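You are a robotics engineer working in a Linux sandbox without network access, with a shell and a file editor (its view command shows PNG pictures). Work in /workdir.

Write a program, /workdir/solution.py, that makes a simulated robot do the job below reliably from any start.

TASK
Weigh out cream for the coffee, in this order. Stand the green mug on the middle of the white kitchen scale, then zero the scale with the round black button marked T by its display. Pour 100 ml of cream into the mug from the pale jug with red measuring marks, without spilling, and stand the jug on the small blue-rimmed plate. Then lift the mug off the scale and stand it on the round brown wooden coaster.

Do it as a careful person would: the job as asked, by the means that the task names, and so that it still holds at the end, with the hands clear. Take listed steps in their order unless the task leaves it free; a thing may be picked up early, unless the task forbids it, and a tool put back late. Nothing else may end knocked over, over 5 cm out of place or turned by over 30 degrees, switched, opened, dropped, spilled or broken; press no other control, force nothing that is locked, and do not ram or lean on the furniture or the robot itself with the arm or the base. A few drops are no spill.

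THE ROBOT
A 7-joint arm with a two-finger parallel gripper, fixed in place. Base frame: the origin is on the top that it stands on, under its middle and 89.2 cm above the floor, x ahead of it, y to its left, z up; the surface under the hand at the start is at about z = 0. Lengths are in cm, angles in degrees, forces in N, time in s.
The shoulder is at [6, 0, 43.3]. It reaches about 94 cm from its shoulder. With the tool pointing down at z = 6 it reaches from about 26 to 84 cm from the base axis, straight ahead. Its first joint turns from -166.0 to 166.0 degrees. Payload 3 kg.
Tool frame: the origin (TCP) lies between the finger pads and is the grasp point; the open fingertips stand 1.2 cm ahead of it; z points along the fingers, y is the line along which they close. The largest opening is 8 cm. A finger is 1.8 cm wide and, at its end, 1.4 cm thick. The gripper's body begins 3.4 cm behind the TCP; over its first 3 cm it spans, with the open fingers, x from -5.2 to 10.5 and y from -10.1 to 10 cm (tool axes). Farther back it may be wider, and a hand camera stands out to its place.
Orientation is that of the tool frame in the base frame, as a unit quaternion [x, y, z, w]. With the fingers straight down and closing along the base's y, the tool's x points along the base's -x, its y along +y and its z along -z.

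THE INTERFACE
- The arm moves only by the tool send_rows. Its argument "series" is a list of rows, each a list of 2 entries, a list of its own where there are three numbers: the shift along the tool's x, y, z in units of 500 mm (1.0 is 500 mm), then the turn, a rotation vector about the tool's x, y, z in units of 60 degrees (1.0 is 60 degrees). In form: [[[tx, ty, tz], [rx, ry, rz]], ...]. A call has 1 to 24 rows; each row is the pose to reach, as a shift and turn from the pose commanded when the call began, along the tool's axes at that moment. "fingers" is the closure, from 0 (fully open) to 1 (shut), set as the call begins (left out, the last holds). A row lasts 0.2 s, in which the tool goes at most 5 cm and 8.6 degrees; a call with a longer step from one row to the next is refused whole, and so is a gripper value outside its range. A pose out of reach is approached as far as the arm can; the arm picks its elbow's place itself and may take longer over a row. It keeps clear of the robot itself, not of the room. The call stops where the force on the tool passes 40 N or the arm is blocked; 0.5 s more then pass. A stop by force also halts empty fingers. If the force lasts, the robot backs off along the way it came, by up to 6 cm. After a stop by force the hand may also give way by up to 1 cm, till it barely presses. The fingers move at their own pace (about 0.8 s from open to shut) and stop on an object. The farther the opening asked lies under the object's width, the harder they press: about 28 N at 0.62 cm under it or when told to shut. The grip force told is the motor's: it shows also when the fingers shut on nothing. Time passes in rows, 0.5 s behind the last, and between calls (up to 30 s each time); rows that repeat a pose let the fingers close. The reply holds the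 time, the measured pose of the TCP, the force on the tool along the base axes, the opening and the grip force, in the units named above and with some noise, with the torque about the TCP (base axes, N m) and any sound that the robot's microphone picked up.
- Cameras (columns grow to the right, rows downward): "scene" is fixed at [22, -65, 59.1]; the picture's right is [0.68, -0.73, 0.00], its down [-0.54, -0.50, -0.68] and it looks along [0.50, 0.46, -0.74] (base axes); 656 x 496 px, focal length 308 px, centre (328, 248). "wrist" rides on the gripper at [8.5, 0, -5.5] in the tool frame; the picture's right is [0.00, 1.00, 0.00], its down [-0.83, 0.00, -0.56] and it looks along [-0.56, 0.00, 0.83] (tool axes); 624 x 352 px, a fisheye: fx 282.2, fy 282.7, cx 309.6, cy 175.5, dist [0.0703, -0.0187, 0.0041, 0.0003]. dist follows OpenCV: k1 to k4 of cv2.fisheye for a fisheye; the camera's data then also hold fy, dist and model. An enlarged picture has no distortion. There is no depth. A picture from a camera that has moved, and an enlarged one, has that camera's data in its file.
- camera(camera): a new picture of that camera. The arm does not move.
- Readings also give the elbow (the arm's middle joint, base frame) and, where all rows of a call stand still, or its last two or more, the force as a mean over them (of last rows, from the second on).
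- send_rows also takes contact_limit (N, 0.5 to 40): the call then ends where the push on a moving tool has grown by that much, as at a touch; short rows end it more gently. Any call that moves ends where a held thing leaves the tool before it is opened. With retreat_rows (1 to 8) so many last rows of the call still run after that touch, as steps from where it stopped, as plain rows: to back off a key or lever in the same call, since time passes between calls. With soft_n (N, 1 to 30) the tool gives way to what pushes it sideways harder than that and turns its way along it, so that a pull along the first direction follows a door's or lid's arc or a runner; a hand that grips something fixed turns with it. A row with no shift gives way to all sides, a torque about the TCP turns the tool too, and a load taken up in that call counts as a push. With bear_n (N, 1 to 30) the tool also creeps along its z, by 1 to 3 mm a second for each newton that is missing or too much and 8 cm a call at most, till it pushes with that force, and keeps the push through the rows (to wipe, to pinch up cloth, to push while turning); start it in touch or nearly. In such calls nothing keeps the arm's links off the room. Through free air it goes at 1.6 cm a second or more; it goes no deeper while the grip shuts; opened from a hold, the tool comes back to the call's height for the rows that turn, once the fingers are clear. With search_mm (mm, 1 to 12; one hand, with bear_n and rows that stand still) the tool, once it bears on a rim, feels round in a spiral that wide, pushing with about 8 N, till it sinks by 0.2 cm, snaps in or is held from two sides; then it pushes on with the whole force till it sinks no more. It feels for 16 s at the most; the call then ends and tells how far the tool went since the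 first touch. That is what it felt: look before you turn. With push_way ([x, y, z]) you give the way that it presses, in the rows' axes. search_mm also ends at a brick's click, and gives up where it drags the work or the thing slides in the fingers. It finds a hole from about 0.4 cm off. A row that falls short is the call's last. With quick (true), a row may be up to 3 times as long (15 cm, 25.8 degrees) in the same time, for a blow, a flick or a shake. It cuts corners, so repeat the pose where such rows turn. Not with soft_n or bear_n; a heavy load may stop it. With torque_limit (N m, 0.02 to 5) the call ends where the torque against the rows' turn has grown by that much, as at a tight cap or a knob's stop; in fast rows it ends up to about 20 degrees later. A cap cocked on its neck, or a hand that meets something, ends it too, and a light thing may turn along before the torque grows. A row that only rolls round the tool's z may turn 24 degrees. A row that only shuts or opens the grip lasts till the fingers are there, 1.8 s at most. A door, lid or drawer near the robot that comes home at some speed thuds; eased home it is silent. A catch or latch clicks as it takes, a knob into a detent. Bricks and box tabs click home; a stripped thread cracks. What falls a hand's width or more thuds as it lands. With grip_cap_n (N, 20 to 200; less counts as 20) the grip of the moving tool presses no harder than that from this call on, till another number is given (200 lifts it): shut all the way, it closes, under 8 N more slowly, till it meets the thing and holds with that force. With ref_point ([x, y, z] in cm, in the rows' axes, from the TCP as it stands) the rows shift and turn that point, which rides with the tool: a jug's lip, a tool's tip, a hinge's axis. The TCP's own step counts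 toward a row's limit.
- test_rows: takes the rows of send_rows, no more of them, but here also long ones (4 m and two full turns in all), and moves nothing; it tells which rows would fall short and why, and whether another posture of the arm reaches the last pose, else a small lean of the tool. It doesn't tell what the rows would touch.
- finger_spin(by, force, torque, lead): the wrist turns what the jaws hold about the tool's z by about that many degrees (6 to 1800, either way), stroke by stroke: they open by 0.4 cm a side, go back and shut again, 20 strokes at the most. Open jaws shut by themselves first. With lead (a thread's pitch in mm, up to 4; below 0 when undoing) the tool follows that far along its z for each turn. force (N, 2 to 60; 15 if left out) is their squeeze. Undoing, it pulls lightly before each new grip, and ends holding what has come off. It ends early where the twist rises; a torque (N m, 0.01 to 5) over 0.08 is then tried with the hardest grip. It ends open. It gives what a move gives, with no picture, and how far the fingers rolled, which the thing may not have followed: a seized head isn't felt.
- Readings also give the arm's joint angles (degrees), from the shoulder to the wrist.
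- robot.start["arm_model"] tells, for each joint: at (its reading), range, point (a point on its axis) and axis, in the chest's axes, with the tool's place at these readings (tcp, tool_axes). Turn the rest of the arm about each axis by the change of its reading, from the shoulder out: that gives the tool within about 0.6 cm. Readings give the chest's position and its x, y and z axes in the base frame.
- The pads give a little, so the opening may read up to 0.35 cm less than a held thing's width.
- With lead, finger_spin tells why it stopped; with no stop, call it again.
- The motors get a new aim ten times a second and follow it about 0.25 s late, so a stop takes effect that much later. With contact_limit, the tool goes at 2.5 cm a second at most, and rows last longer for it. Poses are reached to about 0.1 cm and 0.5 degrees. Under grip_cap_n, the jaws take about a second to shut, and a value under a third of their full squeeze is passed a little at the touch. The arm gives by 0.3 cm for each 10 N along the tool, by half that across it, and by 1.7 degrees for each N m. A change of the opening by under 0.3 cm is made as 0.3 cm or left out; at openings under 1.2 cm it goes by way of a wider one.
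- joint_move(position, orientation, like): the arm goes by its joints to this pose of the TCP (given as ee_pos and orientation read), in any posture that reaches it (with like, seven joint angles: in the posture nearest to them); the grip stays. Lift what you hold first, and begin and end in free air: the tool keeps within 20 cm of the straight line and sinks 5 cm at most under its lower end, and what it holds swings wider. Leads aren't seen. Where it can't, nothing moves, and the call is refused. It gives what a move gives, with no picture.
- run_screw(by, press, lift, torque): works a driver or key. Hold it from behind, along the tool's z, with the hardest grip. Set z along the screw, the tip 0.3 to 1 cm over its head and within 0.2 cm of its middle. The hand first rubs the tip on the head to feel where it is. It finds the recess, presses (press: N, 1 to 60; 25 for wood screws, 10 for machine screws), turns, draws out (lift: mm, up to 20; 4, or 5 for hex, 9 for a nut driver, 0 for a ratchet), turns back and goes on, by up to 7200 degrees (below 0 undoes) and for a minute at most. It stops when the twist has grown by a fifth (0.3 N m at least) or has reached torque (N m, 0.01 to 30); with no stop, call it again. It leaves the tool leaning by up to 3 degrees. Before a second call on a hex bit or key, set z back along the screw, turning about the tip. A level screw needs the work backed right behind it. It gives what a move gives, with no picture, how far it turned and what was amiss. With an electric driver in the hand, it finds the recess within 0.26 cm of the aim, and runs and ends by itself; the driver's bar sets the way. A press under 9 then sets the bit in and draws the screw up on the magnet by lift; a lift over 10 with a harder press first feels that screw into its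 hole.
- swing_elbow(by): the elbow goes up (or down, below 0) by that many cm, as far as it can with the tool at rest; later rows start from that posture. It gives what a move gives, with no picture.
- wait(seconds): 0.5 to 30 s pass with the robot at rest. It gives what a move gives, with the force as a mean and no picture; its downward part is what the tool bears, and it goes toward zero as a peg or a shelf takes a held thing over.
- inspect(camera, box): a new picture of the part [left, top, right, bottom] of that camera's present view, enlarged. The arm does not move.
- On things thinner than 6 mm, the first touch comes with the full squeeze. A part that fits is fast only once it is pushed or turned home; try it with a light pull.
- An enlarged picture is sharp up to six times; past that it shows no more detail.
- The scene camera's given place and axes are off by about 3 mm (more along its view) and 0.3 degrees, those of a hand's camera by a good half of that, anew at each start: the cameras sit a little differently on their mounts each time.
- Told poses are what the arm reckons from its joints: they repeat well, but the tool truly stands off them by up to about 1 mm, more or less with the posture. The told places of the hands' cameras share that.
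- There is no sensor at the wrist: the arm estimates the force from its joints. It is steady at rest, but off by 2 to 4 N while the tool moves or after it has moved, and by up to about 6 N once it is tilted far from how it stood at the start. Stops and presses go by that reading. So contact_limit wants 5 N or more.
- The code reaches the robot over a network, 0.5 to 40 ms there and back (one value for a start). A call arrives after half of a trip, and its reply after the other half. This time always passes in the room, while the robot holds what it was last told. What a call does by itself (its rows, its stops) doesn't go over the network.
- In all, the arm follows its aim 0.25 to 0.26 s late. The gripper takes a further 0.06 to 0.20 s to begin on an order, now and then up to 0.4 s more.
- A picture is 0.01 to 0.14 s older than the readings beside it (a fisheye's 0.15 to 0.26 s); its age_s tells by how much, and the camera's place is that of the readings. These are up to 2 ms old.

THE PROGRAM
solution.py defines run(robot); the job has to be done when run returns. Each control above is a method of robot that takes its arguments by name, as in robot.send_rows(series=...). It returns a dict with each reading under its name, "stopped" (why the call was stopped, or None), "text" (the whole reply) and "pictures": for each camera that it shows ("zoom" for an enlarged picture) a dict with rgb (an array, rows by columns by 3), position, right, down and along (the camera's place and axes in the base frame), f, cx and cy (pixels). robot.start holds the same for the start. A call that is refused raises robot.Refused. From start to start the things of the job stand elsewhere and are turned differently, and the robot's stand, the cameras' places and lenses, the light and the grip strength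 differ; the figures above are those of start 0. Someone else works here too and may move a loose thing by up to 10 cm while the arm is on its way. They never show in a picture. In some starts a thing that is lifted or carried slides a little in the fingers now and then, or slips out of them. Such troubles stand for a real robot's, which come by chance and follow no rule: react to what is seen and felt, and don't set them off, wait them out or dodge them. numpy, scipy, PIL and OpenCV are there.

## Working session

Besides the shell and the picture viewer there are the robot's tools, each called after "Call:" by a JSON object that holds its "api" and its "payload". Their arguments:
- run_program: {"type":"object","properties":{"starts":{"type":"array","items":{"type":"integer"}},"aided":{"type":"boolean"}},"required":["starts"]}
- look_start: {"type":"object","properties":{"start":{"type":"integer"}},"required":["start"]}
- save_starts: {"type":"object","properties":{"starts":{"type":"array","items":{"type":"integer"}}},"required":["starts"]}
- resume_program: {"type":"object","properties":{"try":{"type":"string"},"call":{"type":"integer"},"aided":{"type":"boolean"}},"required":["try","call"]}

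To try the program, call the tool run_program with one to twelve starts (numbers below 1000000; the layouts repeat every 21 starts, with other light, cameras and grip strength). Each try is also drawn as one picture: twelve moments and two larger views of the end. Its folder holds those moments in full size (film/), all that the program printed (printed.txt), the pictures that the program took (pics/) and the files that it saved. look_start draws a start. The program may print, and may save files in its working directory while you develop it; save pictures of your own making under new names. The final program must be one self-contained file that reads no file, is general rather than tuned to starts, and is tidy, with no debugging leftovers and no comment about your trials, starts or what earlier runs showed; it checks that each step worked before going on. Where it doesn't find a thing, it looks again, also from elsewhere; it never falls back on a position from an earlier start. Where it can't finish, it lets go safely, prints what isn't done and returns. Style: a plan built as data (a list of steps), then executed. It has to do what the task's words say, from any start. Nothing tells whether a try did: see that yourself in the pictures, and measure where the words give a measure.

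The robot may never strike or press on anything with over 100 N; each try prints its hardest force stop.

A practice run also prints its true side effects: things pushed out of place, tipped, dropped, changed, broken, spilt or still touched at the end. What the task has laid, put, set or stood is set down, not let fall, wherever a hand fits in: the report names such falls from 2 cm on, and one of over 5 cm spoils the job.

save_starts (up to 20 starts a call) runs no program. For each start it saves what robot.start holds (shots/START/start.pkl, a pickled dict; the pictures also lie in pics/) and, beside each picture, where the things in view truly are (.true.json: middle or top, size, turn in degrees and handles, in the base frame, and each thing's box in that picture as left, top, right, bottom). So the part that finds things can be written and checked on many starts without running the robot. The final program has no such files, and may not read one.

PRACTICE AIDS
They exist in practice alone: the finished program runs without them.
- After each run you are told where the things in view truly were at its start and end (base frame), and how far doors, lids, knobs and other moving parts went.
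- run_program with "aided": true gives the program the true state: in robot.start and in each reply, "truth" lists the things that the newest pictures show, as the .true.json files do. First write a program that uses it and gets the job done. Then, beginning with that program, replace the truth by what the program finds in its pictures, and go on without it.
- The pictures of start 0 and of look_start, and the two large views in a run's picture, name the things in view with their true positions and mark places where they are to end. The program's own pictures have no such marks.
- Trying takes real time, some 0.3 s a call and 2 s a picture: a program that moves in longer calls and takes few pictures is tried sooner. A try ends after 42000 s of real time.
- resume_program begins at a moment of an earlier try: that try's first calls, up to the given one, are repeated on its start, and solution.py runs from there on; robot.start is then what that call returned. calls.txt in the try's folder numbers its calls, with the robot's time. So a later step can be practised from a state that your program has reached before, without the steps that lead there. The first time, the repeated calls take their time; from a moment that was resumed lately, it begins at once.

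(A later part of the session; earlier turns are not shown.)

```bash
cd /workdir && ls && ls src dev runs && wc -l src/*.py && cat src/a_head.py src/b_sight.py
```

```text
dev
pics
runs
shots
solution.py
src
start0
dev:
base.py
build.sh
crutch.py
ctl.py
e1.py
e2.py
e3.py
e4.py
e5.py
e6.py
fitnull.py
flow.py
glyphs.py
hooks.py
lib.py
m.png
m2.png
meas.py
mont.py
ov.py
ov0.png
ov1.png
ov2.png
ov3.png
show.py
showlog.py
st.py
tdet.py
tplan.py

runs:
003_start0
004_start0
005_start0
006_start0
007_start0
008_start0
009_start0
010_start0
011_start0
012_start0
013_start0
013_start1
013_start2
014_start1
014_start10
014_start13
014_start19
014_start2
014_start20
014_start4
014_start5
014_start6
014_start7
014_start8
014_start9

src:
a_head.py
b_sight.py
c_plan.py
d_arm.py
e_job.py
  154 src/a_head.py
  265 src/b_sight.py
  477 src/c_plan.py
  132 src/d_arm.py
  413 src/e_job.py
 1441 total
"""Weigh 100 ml of cream into the green mug.

Mug and jug are both wider than the jaws and swing when pinched by their handles, so they
are held by the wall, just under the rim. Things are found by fitting their outlines to the
pictures; every arm motion is simulated before it is sent; the pour is steered by the scale's
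display. Lengths are in cm and angles in radians unless a name or comment says otherwise.
"""
import copy
import functools
from dataclasses import dataclass, replace

import cv2
import numpy as np
from scipy.spatial.transform import Rotation

rad = np.radians
UP = np.array([0.0, 0.0, 1.0])

TARGET_GRAMS = 100          # cream weighs 1 g per ml
TOLERANCE_GRAMS = 5


class Trouble(Exception):
    """A step did not work out; it may be tried again."""


class Hopeless(Trouble):
    """Going on could only do harm."""


# ---------------------------------------------------------------------------------------------
# Shapes of the things
# ---------------------------------------------------------------------------------------------

@dataclass(frozen=True)
class Vessel:
    profile: tuple          # (radius, height) of the outside, from foot to rim
    handle: tuple           # (radius, height) along the handle's centre line
    wall: float
    pinch_radius: float     # where the middle of the wall lies between the pads
    pinch_depth: float      # how far under the rim the TCP goes
    flare: float            # the wall's outward slope there

    @property
    def rim(self):
        return self.profile[-1][0]

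    @property
    def height(self):
        return self.profile[-1][1]

    @property
    def girth(self):
        return max(r for r, _ in self.profile)


VESSELS = {
    "mug": Vessel(profile=((3.3, 0.0), (4.6, 1.9), (4.75, 4.0), (4.2, 6.0), (3.65, 8.1), (3.95, 9.8)),
                  handle=((4.3, 8.25), (6.1, 8.25), (7.2, 7.5), (7.6, 5.0), (7.2, 4.1), (5.0, 2.5)),
                  wall=0.45, pinch_radius=3.55, pinch_depth=0.8, flare=rad(8)),
    "jug": Vessel(profile=((4.15, 0.0), (4.2, 4.0), (4.25, 8.0), (4.3, 12.0)),
                  handle=((4.6, 10.0), (6.9, 10.0), (7.9, 9.2), (8.0, 4.8), (7.4, 3.9), (4.6, 3.1)),
                  wall=0.2, pinch_radius=4.15, pinch_depth=1.8, flare=0.0),
}
HANDLE_RADIUS = 0.57
DISCS = {"plate": ((6.0, 0.0), (8.8, 1.6), (8.8, 2.0)), "coaster": ((4.6, 0.0), (4.6, 0.8))}     # profiles
FOOTPRINT = {"scale": 8.5, "plate": 8.8, "mug": 4.7, "jug": 4.3, "coaster": 4.6}
# The scale's frame: x runs along the display's text, y from the display to the pan.
SCALE_HALF, SCALE_CORNER, SCALE_TOP = (8.5, 11.0), 2.0, 1.8
PAN = np.array([0.0, 1.8, SCALE_TOP])
BUTTON, BUTTON_RADIUS = np.array([5.5, -8.6, 2.1]), 0.9
DISPLAY, DISPLAY_HALF = np.array([0.0, -8.6, SCALE_TOP]), (3.0, 1.2)


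@dataclass
class Thing:
    """Where a thing stands: the middle of its foot, and the way its handle or x axis points."""
    name: str
    at: np.ndarray
    yaw: float = 0.0
    score: float = 0.0

    def point(self, local):
        return self.at + np.asarray(local) @ turn_z(self.yaw).T

    @property
    def top(self):
        """The place on it where a vessel is to stand."""
        if self.name == "scale":
            return self.point(PAN)
        return self.at + DISCS[self.name][-1][1] * UP


# ---------------------------------------------------------------------------------------------
# Geometry
# ---------------------------------------------------------------------------------------------

def unit(v):
    return v / np.maximum(np.linalg.norm(v, axis=-1, keepdims=True), 1e-9)


def heading(angle):
    return np.stack([np.cos(angle), np.sin(angle), np.zeros_like(angle, dtype=float)], -1)


def bearing(v):
    return np.arctan2(v[..., 1], v[..., 0])


def wrap(angle):
    return (angle + np.pi) % (2 * np.pi) - np.pi


def apart(a, b):
    """Level distance."""
    return np.linalg.norm((a - b)[..., :2], axis=-1)


def turn_about(axis, angle):
    angle = np.asarray(angle, float)
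    i, j = (axis + 1) % 3, (axis + 2) % 3
    m = np.zeros(angle.shape + (3, 3))
    m[..., axis, axis] = 1
    m[..., i, i] = m[..., j, j] = np.cos(angle)
    m[..., j, i] = np.sin(angle)
    m[..., i, j] = -m[..., j, i]
    return m


def turn_y(angle):
    return turn_about(1, angle)


def turn_z(angle):
    return turn_about(2, angle)


def apply(m, v):
    return (m @ v[..., None])[..., 0]


def inverse(m):
    return np.swapaxes(m, -1, -2)


def combinations(*axes):
    return [a.ravel() for a in np.meshgrid(*axes, indexing="ij")]


def ramp(value, low, high):
    """0 at low, 1 at high."""
    return np.clip((value - low) / (high - low), 0, 1)


# ---------------------------------------------------------------------------------------------
# Seeing: outlines of the known shapes are laid over the pictures and moved until they fit
# ---------------------------------------------------------------------------------------------

# Colours are (log brightness, warmth, greenness): the range in which each thing's colour lies,
# and how it differs from what is round it.
WHITE, CREAM = ((4.9, -0.4, -0.08), (5.7, 0.3, 0.13)), ((4.5, -0.4, -0.05), (5.7, 0.3, 0.14))
GREEN, BLACK = ((2.0, -0.5, 0.17), (5.4, 0.8, 1.5)), ((2.0, -0.5, -0.1), (3.9, 0.5, 1.5))
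YELLOW = ((4.5, 0.15, 0.1), (5.5, 0.8, 0.33))
COLOURS = {"scale": [WHITE], "plate": [WHITE], "jug": [CREAM], "mug": [GREEN, BLACK], "coaster": [YELLOW]}
CONTRAST = {"scale": (0, -8, 0), "plate": (0, -8, 0), "jug": (0, -9, 0),
            "mug": (-1.5, 0, 6.0), "coaster": (-2.0, 2.0, 8.0)}
BALL = 1.08 * unit(np.array([p for p in np.ndindex(3, 3, 3) if p != (1, 1, 1)]) - 1.0)


def ring(radius, height, half=(0.0, 0.0)):
    """A level circle, or a rectangle with corners rounded by radius."""
    round_ = heading((np.arange(48) + 0.5) * np.pi / 24)
    return radius * round_ + np.sign(round_) * [*half, 0] + height * UP


def body_pieces(name):
    """Point clouds whose convex hulls make up a thing, less its handle."""
    if name == "scale":
        rings = [ring(SCALE_CORNER, z, np.subtract(SCALE_HALF, SCALE_CORNER)) for z in (0.4, SCALE_TOP)]
    else:
        rings = [ring(r, z) for r, z in (VESSELS[name].profile if name in VESSELS else DISCS[name])]
    return [np.vstack(pair) for pair in zip(rings, rings[1:])]


def handle_pieces(name):
    balls = [np.array([r, 0, z]) + HANDLE_RADIUS * BALL for r, z in VESSELS[name].handle] if name in VESSELS else []
    return [np.vstack(pair) for pair in zip(balls, balls[1:])]


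def placed_pieces(name, at, axes):
    return [at + piece @ axes.T for piece in body_pieces(name) + handle_pieces(name)]


def fill_hull(canvas, pixels, value):
    hull = cv2.convexHull(np.round(8 * pixels).astype(np.int32))
    cv2.fillConvexPoly(canvas, hull, value, shift=3)


def outline(pieces, eye, count):
    """Points on the outline of the pieces as seen from eye, and the outward normals there."""
    cloud = np.vstack(pieces)
    along = unit(cloud.mean(0) - eye)
    right = unit(np.cross(along, [0.02, 0.03, 1]))
    axes = np.stack([right, np.cross(along, right), along], 1)

    def flat(points):
        local = (points - eye) @ axes
        return local[:, :2] / np.maximum(local[:, 2:], 0.5)

    zoom = 190 / np.abs(flat(cloud)).max()
    mask = np.zeros((401, 401), np.uint8)
    for piece in pieces:
        fill_hull(mask, 200 + zoom * flat(piece), 1)
    edge = max(cv2.findContours(mask, cv2.RETR_EXTERNAL, cv2.CHAIN_APPROX_NONE)[0], key=len)[:, 0] - 200.0
    pick = np.linspace(0, len(edge), count, endpoint=False).astype(int)
    tangent = unit(np.roll(edge, -7, 0) - np.roll(edge, 7, 0))[pick]
    rays = unit(np.column_stack([edge[pick] / zoom, np.ones(count)]) @ axes.T)
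    normals = unit(np.cross(rays, tangent @ axes[:, :2].T))
    # Each point gets the depth of the corner that lies nearest to its ray.
    depths = rays @ (cloud - eye).T
    nearest = np.argmax(depths / np.linalg.norm(cloud - eye, axis=1), 1)
    return eye + rays * depths[np.arange(count), nearest, None], normals


class Picture:
    def __init__(self, data):
        self.rgb = data["rgb"]
        self.eye = np.array(data["position"], float)
        self.axes = np.array([data["right"], data["down"], data["along"]], float).T
        self.focal = np.array([data["f"], data.get("fy", data["f"])])
        self.centre = np.array([data["cx"], data["cy"]]) - 0.5
        self.fisheye = data["dist"] if data.get("model") == "fisheye" else None
        self.size = np.array(self.rgb.shape[1::-1])
        self.cover = np.full(self.rgb.shape[:2], -1, np.float32)     # height of what is in the way
        self.blurred = {}
        if self.fisheye is not None:
            rows, columns = np.indices(self.cover.shape)
            self.cover[np.hypot(columns - self.centre[0], rows - self.centre[1]) > 1.12 * self.focal[0]] = 1e3

    def pixels(self, points):
        local = (points - self.eye) @ self.axes
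        if self.fisheye is None:
            return self.centre + self.focal * local[..., :2] / np.maximum(local[..., 2:], 0.1)
        aside = np.maximum(np.hypot(local[..., :1], local[..., 1:2]), 1e-9)
        angle = np.arctan2(aside, local[..., 2:])
        bent = angle * np.polyval([*self.fisheye[::-1], 1], angle * angle)
        return self.centre + self.focal * local[..., :2] * (bent / aside)

    def behind(self, pieces, in_front=False):
        """The same picture, with the parts that these pieces hide marked."""
        other = copy.copy(self)
        other.cover = self.cover.copy()
        for piece in pieces:
            ahead = piece[unit(piece - self.eye) @ self.axes[:, 2] > 0.15]
            if len(ahead) > 2:
                layer = np.full_like(other.cover, -1)
                fill_hull(layer, self.pixels(ahead), 1e3 if in_front else float(piece[:, 2].max()))
                np.maximum(other.cover, layer, out=other.cover)
        return other

    def colours(self, blur):
        """Log brightness, warmth and greenness, blurred by about so many pixels."""
        level = int(np.round(2 * np.log2(np.clip(blur, 0.5, 12))))
        if level not in self.blurred:
            red, green, blue = cv2.split(np.log(self.rgb.astype(np.float32) + 12))
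            maps = cv2.merge([(red + green + blue) / 3, red - blue, 2 * green - red - blue])
            self.blurred[level] = cv2.GaussianBlur(maps, (0, 0), 2 ** (level / 2))
        return self.blurred[level]

    def sample(self, image, points):
        """The image's values at a table of points, and which of the points are in view."""
        pixels = self.pixels(points).astype(np.float32)
        cover = cv2.remap(self.cover, pixels, None, cv2.INTER_NEAREST, borderValue=1e3)
        return cv2.remap(image, pixels, None, cv2.INTER_LINEAR), cover < points[..., 2] + 0.5

    def contrast(self, points, normals, reach, weights):
        """Per row of edge points: the contrast across the edge (up to 1 a point), and how many show."""
        pixels_per_cm = self.focal[0] / np.linalg.norm(points[0].mean(0) - self.eye)
        reach = max(reach, 0.9 / pixels_per_cm)
        colours = self.colours(0.5 * reach * pixels_per_cm)
        inner, inner_seen = self.sample(colours, points - reach * normals)
        outer, outer_seen = self.sample(colours, points + reach * normals)
        seen = inner_seen & outer_seen
        return (seen * np.tanh((inner - outer) @ np.float32(weights))).sum(1), seen.sum(1)

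    def off_colour(self, points, name):
        """Per row of points: how many show a colour that the thing does not have."""
        colours, seen = self.sample(self.colours(1.5), points)
        for low, high in COLOURS[name]:
            seen &= cv2.inRange(colours, low, high) == 0
        return seen.sum(1)


def near_lip(name, eye, count):
    """The inner edge of a vessel's rim on the side of the eye, where the shaded inside begins."""
    vessel = VESSELS[name]
    round_ = heading(bearing(eye) + np.linspace(-1.2, 1.2, count))
    points = (vessel.rim - vessel.wall) * round_ + vessel.height * UP
    return points, unit(np.cross(points - eye, np.cross(UP, round_)))


def match(pictures, name, at, axes, reach, count=48):
    """How well a thing fits the pictures (up to about 1) in each of several poses near each other."""
    total = seen = 0
    middle = len(at) // 2
    for picture in pictures:
        eye = (picture.eye - at[middle]) @ axes[middle]
        points, normals = outline(body_pieces(name), eye, count)
        edges = [(points, normals, CONTRAST[name])]
        if name in VESSELS:
            edges.append((*near_lip(name, eye, count // 4), (-6, 0, 0)))
        for edge, across, weights in edges:
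            contrast, shown = picture.contrast(at[:, None] + edge @ inverse(axes), across @ inverse(axes), reach, weights)
            total, seen = total + contrast, seen + shown
        inside = 0.55 * points + 0.45 * points.mean(0)
        total = total - picture.off_colour(at[:, None] + inside @ inverse(axes), name)
    return total / (seen + 0.2 * count)


def best_near(pictures, name, centre, taken, half=12.0):
    """The best place for a thing in the square round centre, clear of the prisms that are taken."""
    x, y = combinations(*[np.arange(-half, half + 0.1, 1.0)] * 2)
    at = centre + np.stack([x, y, 0 * x], 1)
    crowded = prism_distance(at + 0.3 * UP, taken) < FOOTPRINT[name] - 1
    best = Thing(name, centre, score=-1.0)
    for yaw in rad(np.arange(0, 180, 10) if name == "scale" else [0]):
        scores = match(pictures, name, at, turn_z(yaw + 0 * x), 1.0, 32) - 2 * crowded
        if scores.max() > best.score:
            best = Thing(name, at[scores.argmax()], yaw, scores.max())
    return best


def refine(pictures, thing):
    """Home in on the best fit by ever finer steps."""
    x, y, turn = combinations(*[np.arange(-2, 3)] * 2, np.arange(-2, 3) if thing.name == "scale" else [0])
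    for step in (0.5, 0.25, 0.12, 0.06, 0.03):
        at, yaw = thing.at + step * np.stack([x, y, 0 * x], 1), thing.yaw + turn * step / 12
        scores = match(pictures, thing.name, at, turn_z(yaw), max(1.2 * step, 0.2), 160)
        best = scores.argmax()
        thing = Thing(thing.name, at[best], yaw[best], scores[best])
    return thing


def facing(picture, thing):
    """The thing with its true yaw, which the outline of its body leaves open."""
    if thing.name == "scale":
        marks = np.array([BUTTON + [0.5, 0, 0], BUTTON - [0.5, 0, 0], DISPLAY + [2.6, 0, 0], DISPLAY - [2.6, 0, 0]])
        yaws = thing.yaw + np.array([0, np.pi])
        colours, seen = picture.sample(picture.colours(1), thing.at + marks @ inverse(turn_z(yaws)))
        return replace(thing, yaw=wrap(yaws[np.argmin(np.where(seen, colours[..., 0], 5.2).sum(1))]))
    if thing.name in DISCS:
        return thing
    past_body = picture.behind([thing.at + piece for piece in body_pieces(thing.name)], in_front=True)
    yaws, scores = rad(np.arange(-180, 180, 4)), []
    for yaw in yaws:
        points, normals = outline([thing.at + piece @ turn_z(yaw).T for piece in handle_pieces(thing.name)], picture.eye, 60)
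        contrast, seen = past_body.contrast(points[None], normals[None], 0.4, CONTRAST[thing.name])
        scores.append(contrast[0] - 0.2 * seen[0])
    return replace(thing, yaw=yaws[np.argmax(scores)])


# The display's signs 0 to 9, g and minus, side by side; a character is 0.12 cm.
FONT = """
...++++.......+++......++++......++++........+++...++++++++....++++....++++++++...+++++......++++....................
..######....+####....+######+..+######+.....+###+..#######+...######+.+########+.+######+..+######...................
.+##++##+..######....###++###.+###++###.....####+..###+......+##++###..+++++###..###++###..###++##+..................
+##+..+##..+++###....##+..+##..++...+##....+####+..##+.......##+...+........##+.+##+..+##.+##+..+##...+###++#+.......
+##+..+##+....###.........+##.......###...+#####+..##++++...+##+...........+##...##+..+##.+##...+##+.+########.......
+##+..+##+....##+........+##+.....+###+...##.+##+..#######+.+######+......+##+...+##+###+.+##+..+##+.###..+###.......
+##+..+##+....###.......+###.....+###+...+#+.+##+..###+####.+#######+.....###.....######...###++###+.###...###.......
+##+..+##+....##+......+###.......+###+.+##..+##+..++...+##++##+..+##+...+##+....###++###..+#######+.##+...###..++++.
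+##+..+##+....###.....+##+..........+##+###++####+.......##++##+..+##+...+##....+##+..+##+..+++++##+.##+...###..####.
+##+..+##.....###....+##+......++...+##+##########.+....+##++##+..+##+...##+....+##....##+......+##..###...###..++++.
.###.+##+.....###....###+.....+##+..+##+.+++++##+.+##+..###..###..+##...+##+....+##+..+##+.##+.+##+..###+.+###.......
..######...########++########+.#######+......+##+..#######+..+######+...+##+.....#######+..+######...+########.......
..+###+....+#######++########...+####+........++....+####+....++###+....+##.......+####+....+###+......++++###.......
...........................................................................................................###.......
.....................................................................................................+##+++##+.......
......................................................................................................######+........
.......................................................................................................++++..........
"""
FONT_STEP, TEXT_WIDTH = 0.12, 5.13         # longer texts are shrunk to this width


@functools.cache
def display_texts():
    """Every reading from -999 to 999 g, and how the display would look for it, sharp and blurred."""
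    sheet = np.array([[".+#".index(c) / 2 for c in row] for row in FONT.split()], np.float32)
    signs = dict(zip("0123456789g-", np.split(sheet, [*range(10, 101, 10), 111], 1)))
    signs[" "] = np.zeros((len(sheet), 5), np.float32)
    values, looks = np.arange(-999, 1000), []
    for value in values:
        text = np.hstack([signs[c] for c in f"{value} g"])
        size = min(1, TEXT_WIDTH / FONT_STEP / text.shape[1])
        warp = np.array([[size, 0, 23 - size * (text.shape[1] - 1) / 2], [0, size, 9 - size * 8]])
        look = cv2.warpAffine(text, warp, (47, 19))
        looks.append([cv2.GaussianBlur(look, (0, 0), blur).ravel() for blur in (0.7, 1.4)])
    looks = np.array(looks)
    return values, unit(looks - looks.mean(2, keepdims=True))


def read_display(picture, scale):
    """The grams that the display shows, or None unless the reading is beyond doubt."""
    step = FONT_STEP / 3
    y, x = np.mgrid[2.8:-2.801:-step, -4.6:4.601:step]
    green, seen = picture.sample(picture.rgb[..., 1].astype(np.float32), scale.point(DISPLAY + np.dstack([x, y, 0 * x])))
    green = cv2.GaussianBlur(green, (0, 0), 1.2) + 1
    ground = cv2.morphologyEx(green, cv2.MORPH_CLOSE, np.ones((19, 19), np.uint8))
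    panel = np.pad(np.zeros((61, 151), np.float32), 10, constant_values=1)
    top, left = np.add(cv2.minMaxLoc(cv2.matchTemplate(ground, panel, cv2.TM_CCOEFF_NORMED))[3][::-1], [13, 16])
    ink = 1 - green / ground
    crops = np.array([ink[top + dy:top + dy + 57:3, left + dx:left + dx + 141:3].ravel()
                      for dy in range(-5, 6) for dx in range(-5, 6)])
    values, looks = display_texts()
    likeness = (looks.reshape(-1, crops.shape[1]) @ unit(crops - crops.mean(1, keepdims=True)).T)
    misfit = 1 - likeness.reshape(len(values), -1).max(1)
    best, second = np.argsort(misfit)[:2]
    sure = seen[top:top + 52, left:left + 141].all() and misfit[best] < min(0.12, 0.85 * misfit[second])
    return int(values[best]) if sure else None
```

```bash
cd /workdir && cat src/c_plan.py
```

```text
# ---------------------------------------------------------------------------------------------
# The arm's model: kinematics and clearance, for many postures at once
# ---------------------------------------------------------------------------------------------

SHOULDER = np.array([6.0, 0.0, 43.3])
CAMERA_IN_TOOL = np.array([8.5, 0.0, -5.5])
CAMERA_AXES = Rotation.from_matrix(np.array([[0, 1, 0], [-0.8261, 0, -0.5636],
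                                             [-0.5636, 0, 0.8261]]).T).as_matrix()
FINGERTIP = 1.2

# Obstacles are upright prisms: x, y, yaw, half length, half width, rounding, bottom, top.
STAND_PLATE = (-2.5, 4.0, 0, 17.5, 17.0, 0, 7.0, 10.0)
STAND = [STAND_PLATE, (0, 0, 0, 0, 0, 10.0, 0, 7.0), (6, 0, 0, 0, 0, 7.2, 10.0, 37.0),
         (-2, 0, 0, 4.5, 5.5, 3.0, 10.0, 22.0), (-17, 17, 0, 0, 0, 4.0, 10.0, 150.0)]

# Balls that fill the hand (tool frame: x, y, z, radius): fingers, body, camera, wrist.
HAND_BALLS = np.array(
    [(0, s * 2.0, 0.3, 1.0) for s in (-1, 1)] + [(0, s * 2.9, -2.0, 1.2) for s in (-1, 1)]
    + [(0, y, -5.2, 2.3) for y in np.linspace(-8.4, 8.4, 7)]
    + [(0, y, -8.8, 2.9) for y in np.linspace(-7.8, 7.8, 5)]
    + [(-4.0, 0, -6.3, 2.6), (9.2, 0, -6.6, 2.1), (5.6, 0, -8.5, 1.5)]
    + [(0, -6.0, -13.0, 3.8), (0, 0, -14.0, 5.0), (0, 0, -19.0, 5.0), (0, 0, -23.0, 5.2)])
# Balls on the links: joint whose point they start from, (joint, cm along its axis) twice, radius.
FOREARM_BALLS = [(4, (4, 0), (5, 0), 5.6), (4, (4, 0), (5, 8), 4.8), (4, (4, -9), (5, 7.5), 4.0),
                 (4, (4, -18), (5, 4), 5.0), (4, (4, -27), (5, 0), 6.0)]
ELBOW_BALLS = [(3, (3, 4.5), (3, 0), 6.5), (3, (3, -4.5), (3, 0), 6.5)]
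UPPER_ARM_BALLS = [(1, (1, 6.3), (2, 0), 6.5), (1, (1, -6.3), (2, 0), 6.5),
                   (1, (2, 11), (2, 0), 6.3), (1, (2, 21), (2, 0), 6.0), (1, (1, -3), (0, -8), 6.8)]


def prisms(thing):
    """The obstacles that a thing makes; for a vessel the handle comes last."""
    x, y, z = thing.at
    if thing.name == "scale":
        return [(x, y, thing.yaw, *SCALE_HALF, 0, 0, SCALE_TOP + 0.2)]
    if thing.name in DISCS:
        radius, height = DISCS[thing.name][-1]
        return [(x, y, 0, 0, 0, radius, 0, height)]
    v = VESSELS[thing.name]
    hx, hy, _ = thing.point([6.2, 0, 0])
    return [(x, y, 0, 0, 0, v.girth, z, z + 0.6 * v.height), (x, y, 0, 0, 0, v.rim, z, z + v.height),
            (hx, hy, thing.yaw, 1.8, 0, HANDLE_RADIUS, z + 2.5, z + v.handle[0][1] + HANDLE_RADIUS)]


def prism_distance(points, obstacles, flat=0.0):
    """From each point (widened to a level disc of radius flat) to the nearest obstacle."""
    x, y, z = (points[..., i].astype(np.float32) for i in range(3))
    nearest = np.full(x.shape, 1e3, np.float32)
    flat = np.asarray(flat, np.float32)
    for ox, oy, yaw, length, width, rounding, bottom, top in np.asarray(obstacles, np.float32):
        dx, dy = x - ox, y - oy
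        if length or width:
            c, s = np.cos(yaw), np.sin(yaw)
            dx, dy = (np.maximum(np.abs(c * dx + s * dy) - length, 0),
                      np.maximum(np.abs(c * dy - s * dx) - width, 0))
        side = np.maximum(np.sqrt(dx * dx + dy * dy) - rounding - flat, 0)
        height = np.maximum(np.maximum(bottom - z, z - top), 0)
        np.minimum(nearest, side * side + height * height, out=nearest)
    return np.sqrt(nearest)


def shortage(margin, least, ample):
    """The cost of a margin: nothing where it is ample, infinite where it is under the least."""
    return np.where(margin < least, np.inf, ramp(margin, ample, least) ** 2)


class ArmModel:
    def __init__(self, start):
        model, chest = start["arm_model"], np.array(start["chest axes"]).T
        origin = np.array(start["chest position"])
        self.rest = rad(model["at"])
        self.low, self.high = rad(model["range"]).T
        self.points = np.array(model["point"]) @ chest.T + origin
        self.axes = unit(np.array(model["axis"]) @ chest.T)
        self.tcp = chest @ model["tcp"] + origin
        self.tool = Rotation.from_matrix(chest @ np.array(model["tool_axes"]).T).as_matrix()
        self.cross = np.array([np.cross(np.eye(3), a) for a in self.axes])

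    def forward(self, q):
        """Tool position and axes, and each joint's point and axis."""
        n = len(q)
        turn, shift = np.tile(np.eye(3), (n, 1, 1)), np.zeros((n, 3))
        points, axes = np.empty((n, 7, 3)), np.empty((n, 7, 3))
        sine, versine = np.sin(q - self.rest), 1 - np.cos(q - self.rest)
        for i, k in enumerate(self.cross):
            flat = turn.reshape(-1, 3)
            points[:, i] = (flat @ self.points[i]).reshape(n, 3) + shift
            axes[:, i] = (flat @ self.axes[i]).reshape(n, 3)
            turn = (turn + sine[:, i, None, None] * (flat @ k).reshape(n, 3, 3)
                    + versine[:, i, None, None] * (flat @ k @ k).reshape(n, 3, 3))
            shift = points[:, i] - turn @ self.points[i]
        return turn @ self.tcp + shift, turn @ self.tool, points, axes

    def reach(self, q, p, axes, rounds):
        """Move the joints as little as possible to the pose, as the arm itself does in rows."""
        for round_ in range(rounds + 1):
            state = now, now_axes, points, joint_axes = self.forward(q)
            twist = 0.5 * np.cross(now_axes, axes, axis=-2).sum(-1)
            error = np.concatenate([(p - now) / 30, twist], 1)
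            if round_ == rounds:
                aligned = (now_axes * axes).sum((1, 2)) > 2
                return q, np.where(aligned, 30 * np.linalg.norm(error, axis=1), np.inf), state
            jacobian = np.concatenate([np.cross(joint_axes, now[:, None] - points) / 30, joint_axes], 2)
            gram = inverse(jacobian) @ jacobian + 1e-4 * np.eye(6)
            step = (jacobian @ np.linalg.solve(gram, error[..., None]))[..., 0]
            step *= np.minimum(1, 0.4 / np.maximum(np.abs(step).max(1, keepdims=True), 1e-9))
            q = np.clip(q + step, self.low, self.high)

    def solve(self, p, axes, swivel):
        """Elbow-up postures for the poses, with the elbow swung aside by about swivel."""
        azimuth = bearing(p - 15 * axes[..., 2] - SHOULDER)
        roll = wrap(azimuth - bearing(axes[..., 1]) + np.pi / 2 + rad(45)) - rad(45)
        q = np.tile(rad([0.0, 25, 0, 120, 0, 50, 0]), (len(p), 1))
        q[:, 0], q[:, 2], q[:, 6] = azimuth - 0.8 * swivel, swivel, roll
        return self.reach(np.clip(q, self.low, self.high), p, axes, 25)

    @staticmethod
    def link_balls(state, table):
        _, _, points, axes = state
        centres = [points[:, j] + s * axes[:, a] + t * axes[:, b] for j, (a, s), (b, t), _ in table]
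        return np.stack(centres, 1), np.array([row[-1] for row in table])

    def outer_balls(self, state):
        """Hand and forearm."""
        hand = state[0][:, None] + HAND_BALLS[:, :3] @ inverse(state[1])
        forearm, radii = self.link_balls(state, FOREARM_BALLS)
        return np.concatenate([hand, forearm], 1), np.concatenate([HAND_BALLS[:, 3], radii])

    def all_balls(self, state):
        parts = [self.outer_balls(state), self.link_balls(state, ELBOW_BALLS + UPPER_ARM_BALLS)]
        return np.concatenate([c for c, _ in parts], 1), np.concatenate([r for _, r in parts])

    def cost(self, q, state, obstacles, least=0.6, ample=3.0):
        """How near each posture comes to the joints' ends, to the robot itself and to things."""
        ends = np.minimum(q - self.low, self.high - q)
        cost = shortage(ends, rad(2), rad(14)).sum(1) + shortage(q[:, 3], rad(31), rad(50))
        centres, radii = self.outer_balls(state)
        inner, inner_radii = self.link_balls(state, UPPER_ARM_BALLS)
        square = ((centres ** 2).sum(2)[:, :, None] + (inner ** 2).sum(2)[:, None]
                  - 2 * centres @ inverse(inner))
        own = (np.sqrt(square[:, :-1]) - radii[:-1, None] - inner_radii).min((1, 2))
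        own = np.minimum(own, (prism_distance(centres, STAND) - radii).min(1))
        elbow, elbow_radii = self.link_balls(state, ELBOW_BALLS)
        own = np.minimum(own, (prism_distance(elbow, STAND) - elbow_radii).min(1))
        things = np.minimum(prism_distance(centres, obstacles), centres[..., 2]) - radii
        return cost + shortage(own, 1.5, 5.0) + shortage(things.min(1), least, ample)

    def transit(self, start, goal, obstacles):
        """Postures through which the joints can go from start to goal in free air, or None."""
        middle = (start + goal) / 2
        raised = middle - rad([0, 25, 0, 10, 0, 0, 0])
        spread = np.random.default_rng(0).normal(size=(150, 7)) * rad([15, 15, 15, 15, 20, 20, 5])
        vias = np.clip(np.vstack([middle, raised, raised + spread]), self.low + 0.1, self.high - 0.1)
        t = np.linspace(0, 1, 13)[1:, None, None]
        q = np.concatenate([start + t * (vias - start), vias + t[:-1] * (goal - vias)]).reshape(-1, 7)
        cost = self.cost(q, self.forward(q), obstacles, 1.5, 7.0).reshape(-1, len(vias))
        cost = cost.mean(0) + 0.4 * np.linalg.norm(vias - middle, axis=1)
        best = np.argmin(cost)
        if not np.isfinite(cost[best]):
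            return None
        corners = [start, goal] if best == 0 else [start, vias[best], goal]
        return [q for a, b in zip(corners, corners[1:]) for q in self.hops(a, b)]

    def hops(self, a, b):
        """Cut a joint move into pieces in which the tool neither bulges nor sags much."""
        t = np.linspace(0, 1, 9)[:, None]
        p = self.forward(a + t * (b - a))[0]
        bulge = np.linalg.norm(p - (p[0] + t * (p[-1] - p[0])), axis=1).max()
        if bulge < 12 and p[:, 2].min() > min(p[0, 2], p[-1, 2]) - 2.5:
            return [b]
        return self.hops(a, (a + b) / 2) + self.hops((a + b) / 2, b)


# ---------------------------------------------------------------------------------------------
# Planning
#
# A path is a list of keys (x, y, z, yaw, tilt) for a frame that rides with the tool. For a held
# vessel that frame stands in the middle of its foot, with x pointing away from the fingers.
# ---------------------------------------------------------------------------------------------

APPROACH = 9.0              # the fingers come down on a wall from this far above
DOWN = np.diag([-1.0, 1.0, -1.0])
CARRY_LOW, CARRY_HIGH = 4.0, 15.0
TILT_WATCH, TILT_MAX = rad(30), rad(76)


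def key(at, yaw, tilt=0.0):
    at, yaw, tilt = np.asarray(at, float), np.asarray(yaw, float), np.asarray(tilt, float)
    shape = np.broadcast_shapes(at.shape[:-1], yaw.shape, tilt.shape)
    return np.concatenate([np.broadcast_to(at, shape + (3,)), np.broadcast_to(yaw, shape)[..., None],
                           np.broadcast_to(tilt, shape)[..., None]], -1)


def raised(keys, height):
    return keys + np.multiply.outer(height, [0, 0, 1, 0, 0])


def key_axes(keys):
    return turn_z(keys[..., 3]) @ turn_y(keys[..., 4])


def tool_pose(keys, offset, grip):
    axes = key_axes(keys)
    return keys[..., :3] + apply(axes, offset), axes @ grip


def wall_grip(vessel, lean, side):
    """The tool's place and axes in the vessel's frame: pads on the wall, leaning along it."""
    upright = turn_z(side * np.pi / 2) @ DOWN
    grip = turn_y(-vessel.flare) @ upright @ turn_y(lean)
    room = 3.4 * np.cos(lean) - 1.9 * np.abs(np.sin(lean)) - 0.4        # under the hand's body
    depth = np.minimum(vessel.pinch_depth, room)
    return np.stack([np.full_like(lean, -vessel.pinch_radius), 0 * lean, vessel.height - depth], -1), grip


def pour_key(mouth, yaw, tilt):
    """The jug's key at this tilt: its lip over the mug's mouth, its wall just clear of the rim."""
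    mug, jug = VESSELS["mug"], VESSELS["jug"]
    short = np.interp(tilt, rad([0, 15, 30, 42]), [6.6, 3.8, 1.2, 0.2])
    above = (0.9 + (mug.rim - short) * np.cos(tilt)) / np.sin(np.maximum(tilt, TILT_WATCH))
    above = np.where(tilt < TILT_WATCH, np.interp(tilt, rad([0, 30]), [4.6, 6.56]), np.maximum(above, 2.9))
    lip = mouth - short[..., None] * heading(yaw) + above[..., None] * UP
    return key(lip - apply(turn_z(yaw) @ turn_y(tilt), np.array([jug.rim, 0, jug.height])), yaw, tilt)


def way_out(at, vessel):
    """The level shift that lets a vessel rise past the edge of the robot's stand."""
    x, y, _, length, width = STAND_PLATE[:5]
    away = at[:2] - np.clip(at[:2], [x - length, y - width], [x + length, y + width])
    return np.append(unit(away) * max(0.0, vessel.girth + 1.5 - np.linalg.norm(away)), 0)


def load_discs(vessel):
    """Level discs (x, y, z, disc radius, thickness) that fill a vessel; its handle along x."""
    radii, heights = np.array(vessel.profile).T
    body = [(0, 0, z, np.interp(z, heights, radii), 0) for z in np.linspace(0, vessel.height, 9)]
    return np.array(body + [(r, 0, z, 0, HANDLE_RADIUS + 0.2) for r, z in vessel.handle[1:5]])


@dataclass
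class Options:
    """Many candidate ways at once, each simulated up to the same stage."""
    q: np.ndarray           # the posture reached
    cost: np.ndarray
    offset: np.ndarray      # the tool's place in the riding frame
    grip: np.ndarray        # the tool's axes in the riding frame
    handle: np.ndarray      # the handle's bearing in the riding frame
    family: np.ndarray      # options with the same grasp share this number
    first_q: np.ndarray     # the posture in which the first path begins
    paths: list             # per stage, the keys of every option

    def __len__(self):
        return len(self.cost)

    def __getitem__(self, index):
        fields = {name: value[index] for name, value in vars(self).items() if name != "paths"}
        return Options(paths=[path[index] for path in self.paths], **fields)

    @property
    def end(self):
        return self.paths[-1][:, -1]

    def times(self, *choices):
        """Every option with every combination of the choices."""
        index, *values = combinations(np.arange(len(self)), *choices)
        return (self[index], *values)

    def best(self, count, per_family=None):
        order = np.argsort(self.cost)
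        if per_family:
            rank = np.zeros(len(self), int)
            for family in np.unique(self.family):
                members = order[self.family[order] == family]
                rank[members] = np.arange(len(members))
            order = order[rank[order] < per_family]
        return self[order[:count]]


class Planner:
    def __init__(self, model, things):
        self.model, self.things = model, things

    def obstacles(self, *without):
        return [p for name, thing in self.things.items() if name not in without for p in prisms(thing)]

    def begin(self, keys, offset, grip, handle, cost):
        """Options for all postures that reach these keys."""
        n = len(keys)
        offset, grip, handle = np.broadcast_to(offset, (n, 3)), np.broadcast_to(grip, (n, 3, 3)), handle + np.zeros(n)
        index, swivel = combinations(np.arange(len(keys)), rad([0, -45, 45]))
        q, miss, _ = self.model.solve(*tool_pose(keys[index], offset[index], grip[index]), swivel)
        cost = cost[index] + 0.15 * q[:, 2] ** 2 + 0.1 * q[:, 4] ** 2
        options = Options(q, cost, offset[index], grip[index], handle[index], index, q, [keys[index, None]])
        return options[miss < 0.05]

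    def follow(self, options, keys, obstacles, load=None, load_obstacles=(), least=0.6):
        """Simulate the rows along the keys; keep the options that get through."""
        keys = np.stack([options.end] + list(keys), 1)
        options = replace(options, paths=options.paths + [keys])
        worst = np.zeros(len(options))
        for leg in range(keys.shape[1] - 1):
            if not len(options):
                break
            span = options.paths[-1][:, leg + 1] - options.paths[-1][:, leg]
            steps = np.ceil(np.maximum(np.linalg.norm(span[:, :3], axis=1) / 3.5,
                                       np.abs(span[:, 3:]).max(1) / rad(11)) + 1e-6)
            q = options.q.copy()
            for step in range(1, int(steps.max()) + 1):
                live = np.flatnonzero((steps >= step) & np.isfinite(worst))
                if not len(live):
                    break
                now = options.paths[-1][live, leg] + span[live] * (step / steps[live, None])
                pose = tool_pose(now, options.offset[live], options.grip[live])
                reached, miss, state = self.model.reach(q[live], *pose, 3)
                cost = self.model.cost(reached, state, obstacles, least)
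                cost += shortage(rad(35) - np.abs(reached - q[live]).max(1), 0, rad(15))
                if load is not None:
                    cost += self.load_cost(now, options.handle[live], load, load_obstacles)
                worst[live] = np.maximum(worst[live], np.where(miss < 0.1, cost, np.inf))
                q[live] = reached
            alive = np.isfinite(worst)
            options, worst = replace(options, q=q)[alive], worst[alive]
        return replace(options, cost=options.cost + worst)

    @staticmethod
    def load_cost(keys, handle, discs, obstacles):
        axes = key_axes(keys) @ turn_z(handle)
        centres = keys[:, None, :3] + discs[:, :3] @ inverse(axes)
        stand = (prism_distance(centres, STAND, discs[:, 3]) - discs[:, 4]).min(1)
        things = (prism_distance(centres, obstacles, discs[:, 3]) - discs[:, 4]).min(1)
        return shortage(stand, 0.1, 2.0) + shortage(things, 0.4, 2.0)

    def views(self, points, distances, q):
        """Postures near q from which the wrist camera looks steeply down on the points."""
        yaw, tilt, distance = combinations(rad(np.arange(0, 360, 30)), rad([-12, 0, 10, 20]), distances)
        gaze = np.array([np.sin(rad(26)), 0, -np.cos(rad(26))])
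        keys, offset = key(points.mean(0), yaw, tilt), -distance[:, None] * gaze - DOWN @ CAMERA_IN_TOOL
        p, axes = tool_pose(keys, offset, DOWN)
        sight = points[:, None] + np.geomspace(0.03, 0.9, 14)[:, None] * ((p + axes @ CAMERA_IN_TOOL)[:, None] - points)[:, :, None]
        blocked = (prism_distance(sight, STAND + self.obstacles()).min(2) < 0.05).mean(1)
        cost = 1.5 * ramp(tilt, rad(12), rad(-12)) + 6 * blocked + 0.03 * (distance - distances[0])
        options = self.begin(keys, offset, DOWN, 0.0, cost)
        cost = self.model.cost(options.q, self.model.forward(options.q), self.obstacles(), 4.0, 9.0)
        options = replace(options, cost=options.cost + cost + 0.25 * np.linalg.norm(options.q - q, axis=1))
        return options[np.isfinite(cost)]

    def presses(self, point, q):
        """Ways to bring the shut fingertips down on a point."""
        yaw, tilt = combinations(rad(np.arange(0, 360, 15)), rad([0, 7, -7]))
        options = self.begin(key(point + 17 * UP, yaw, tilt), FINGERTIP * UP, DOWN, 0.0, 8 * np.abs(tilt))
        options = replace(options, cost=options.cost + 0.15 * np.linalg.norm(options.q - q, axis=1))
        return self.follow(options, [raised(options.end, -17)], self.obstacles("scale"))

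    def grasps(self, name):
        """Ways to come down on the wall of a standing vessel."""
        thing, vessel = self.things[name], VESSELS[name]
        # The fingers keep off the handle, and so does the jug's lip, which lies opposite them.
        handles = np.arange(45, 136 if name == "jug" else 181, 15)
        handles = rad(np.concatenate([handles, -handles]) + 180.0)
        leans = rad([0, 12, -12, 24, -24, 33, -33] + ([42, -42] if name == "mug" else []))
        handle, lean, side = combinations(wrap(handles), leans, [-1, 1])
        offset, grip = wall_grip(vessel, lean, side)
        keys = key(thing.at, thing.yaw - handle)
        cost = ((2.5 if name == "jug" else 1.2) * (lean / rad(33)) ** 2 + 0.3 * ramp(np.abs(handle), rad(115), rad(135))
                + (0.3 * ramp(np.abs(handle), rad(65), rad(45)) if name == "jug" else 0))
        options = self.begin(raised(keys, APPROACH), offset, grip, handle, cost)
        return self.follow(options, [raised(options.end, -APPROACH)],
                           self.obstacles(name) + prisms(thing)[-1:], least=0.2)

    def holding(self, q, at, yaw, offset, grip, handle):
        """The one option that the arm is in now."""
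        return Options(q[None], np.zeros(1), offset[None], grip[None], np.array([handle]),
                       np.zeros(1, int), q[None], [key(at, yaw)[None, None]])

    def lift(self, options, name):
        out = np.append(way_out(options.end[0, :3], VESSELS[name]), [0, 0])
        start = options.end
        clear = max(CARRY_LOW - start[0, 2], 2.0)
        keys = [raised(start, 0.6), raised(start, 0.6) + out] if out.any() else []
        return self.follow(options, keys + [raised(start + out, clear)], self.obstacles(name))

    def carry(self, options, name, goal, yaw):
        """Routes to a point in the air: low and straight if possible, else round or over things."""
        index, height, aside = combinations(np.arange(len(options)), [CARRY_LOW, CARRY_HIGH], [0, -9, 9, -18, 18])
        detour = 1.5 * (height > CARRY_LOW) + 0.035 * np.abs(aside)
        goal = np.broadcast_to(goal, (len(options), 3))
        done, found = np.zeros(len(options), bool), []
        for price in np.unique(detour):
            pick = (detour == price) & ~done[index]
            if not pick.any():
                continue
            rows, batch = index[pick], options[index[pick]]
            a, b = batch.end, key(goal[rows], yaw[rows])
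            level = np.maximum(height[pick], np.minimum(a[:, 2], b[:, 2]))
            a_up, b_up = (raised(k, np.maximum(level - k[:, 2], 0)) for k in (a, b))
            middle = (a_up + b_up) / 2
            middle[:, :3] += aside[pick, None] * heading(bearing(b - a) + np.pi / 2)
            batch = replace(batch, cost=batch.cost + price + 0.12 * np.abs(b - a)[:, 3], family=rows)
            batch = self.follow(batch, [a_up, middle, b_up, b], self.obstacles(name),
                                load_discs(VESSELS[name]), self.obstacles(name))
            done[batch.family[batch.cost < options.cost[batch.family] + price + 1.2]] = True
            found.append(replace(batch, family=options.family[batch.family]))
        return joined(found)

    def turned(self, options, at_end):
        """The options with each yaw that leaves the wrist within its range and within reach."""
        options, turn = options.times(rad(np.arange(-300, 301, 15)))
        yaw = options.end[:, 3] + turn
        p, axes = tool_pose(at_end(yaw), options.offset, options.grip)
        swing = wrap(bearing(p - SHOULDER) - bearing(options.end[:, :3] - SHOULDER))
        roll = options.q[:, 6] + swing - turn
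        flange = p - 20.7 * axes[..., 2] - SHOULDER
        stretch = np.hypot((flange * axes[..., 2]).sum(1), np.linalg.norm(np.cross(flange, axes[..., 2]), axis=1) - 8.8)
        keep = (roll > self.model.low[6] - 0.3) & (roll < self.model.high[6] + 0.3) & (stretch < 72)
        return options[keep], yaw[keep]

    def set_downs(self, options, name, spot, yaw_cost=None, count=1500):
        """Ways to carry the vessel over the spot, stand it there and draw the fingers out."""
        out = way_out(spot, VESSELS[name])
        hover = spot + out + max(CARRY_LOW - spot[2], 2.5) * UP
        options, yaw = self.turned(options, lambda yaw: key(spot, yaw))
        if yaw_cost is not None:
            options = replace(options, cost=options.cost + yaw_cost(yaw + options.handle))
        # Carrying is dear to simulate, so weed out the end poses that no posture suits first.
        q, miss, state = self.model.solve(*tool_pose(key(spot, yaw), options.offset, options.grip), 0.0)
        rough = np.minimum(self.model.cost(q, state, self.obstacles(name)), 4) + 4 * (miss > 0.05)
        order = np.argsort(options.cost + rough + 0.12 * np.abs(yaw - options.end[:, 3]))[:count]
        if not len(order):
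            return options
        options = self.carry(options[order], name, hover, yaw[order])
        down = key(spot, options.end[:, 3])
        keys = [raised(down, 0.6) + np.append(out, [0, 0]), raised(down, 0.6)] if out.any() else []
        options = self.follow(options, keys + [down], self.obstacles(name),
                              load_discs(VESSELS[name])[-4:], [p for p in self.obstacles(name) if p[7] > 3] + STAND)
        return self.follow(options, [raised(options.end, APPROACH)], self.obstacles(name))

    def pours(self, options):
        """Ways to bring the jug beside the mug and tip it, with the display in view."""
        mug, scale = self.things["mug"], self.things["scale"]
        mouth = mug.at + VESSELS["mug"].height * UP
        options, yaw = self.turned(options, lambda yaw: pour_key(mouth, yaw, 0 * yaw + rad(30)))
        hidden = sum(~self.wrist_sees_display(pour_key(mouth, yaw, 0 * yaw + tilt), options.offset, options.grip)
                     for tilt in rad([45, 58, 70]))
        over_handle = ramp(np.abs(wrap(yaw + np.pi - mug.yaw)), rad(60), rad(35))
        options = replace(options, cost=options.cost + 1.5 * hidden + 6 * over_handle)
        order = np.argsort(options.cost + 0.12 * np.abs(yaw - options.end[:, 3]))[:1500]
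        if not len(order):
            return options
        options, yaw = options[order], yaw[order]
        options = self.carry(options, "jug", pour_key(mouth, yaw, 0 * yaw)[:, :3], yaw)
        yaw = options.end[:, 3]
        tilts = rad([15, 30, 42, 54, 65, 76, 65, 54, 42, 30, 15, 0])
        return self.follow(options, [pour_key(mouth, yaw, 0 * yaw + tilt) for tilt in tilts], self.obstacles("jug"),
                           load_discs(VESSELS["jug"])[-4:], self.obstacles("jug"), least=0.0)

    def wrist_sees_display(self, keys, offset, grip):
        """Whether the whole display shows past the mug and the held jug."""
        p, axes = tool_pose(keys, offset, grip)
        eye = p + axes @ CAMERA_IN_TOOL
        corners = self.things["scale"].point(DISPLAY + np.array([(x, y, 0) for x in (-3.2, 3.2) for y in (-1.4, 1.4)]))
        rays = corners - eye[:, None]
        local = rays @ (axes @ CAMERA_AXES)
        off_axis = np.arctan2(np.linalg.norm(local[..., :2], axis=2), local[..., 2])
        spot = np.abs(unit(local[..., :2])) * off_axis[..., None]
        seen = (spot[..., 0] < rad(56)).all(1) & (spot[..., 1] < rad(32)).all(1)
        along = (eye[:, None, None] + rays[:, :, None] * np.linspace(0.1, 0.95, 22)[:, None]).reshape(len(p), -1, 3)
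        jug = prisms(Thing("jug", np.zeros(3)))
        in_jug = (along - keys[:, None, :3]) @ key_axes(keys)
        return (seen & (prism_distance(in_jug, jug[:2]).min(1) > 0.3)
                & (prism_distance(along, prisms(self.things["mug"])).min(1) > 0.3))


def joined(parts):
    fields = {name: np.concatenate([vars(part)[name] for part in parts]) for name in vars(parts[0]) if name != "paths"}
    return Options(paths=[np.concatenate(stage) for stage in zip(*(part.paths for part in parts))], **fields)
```

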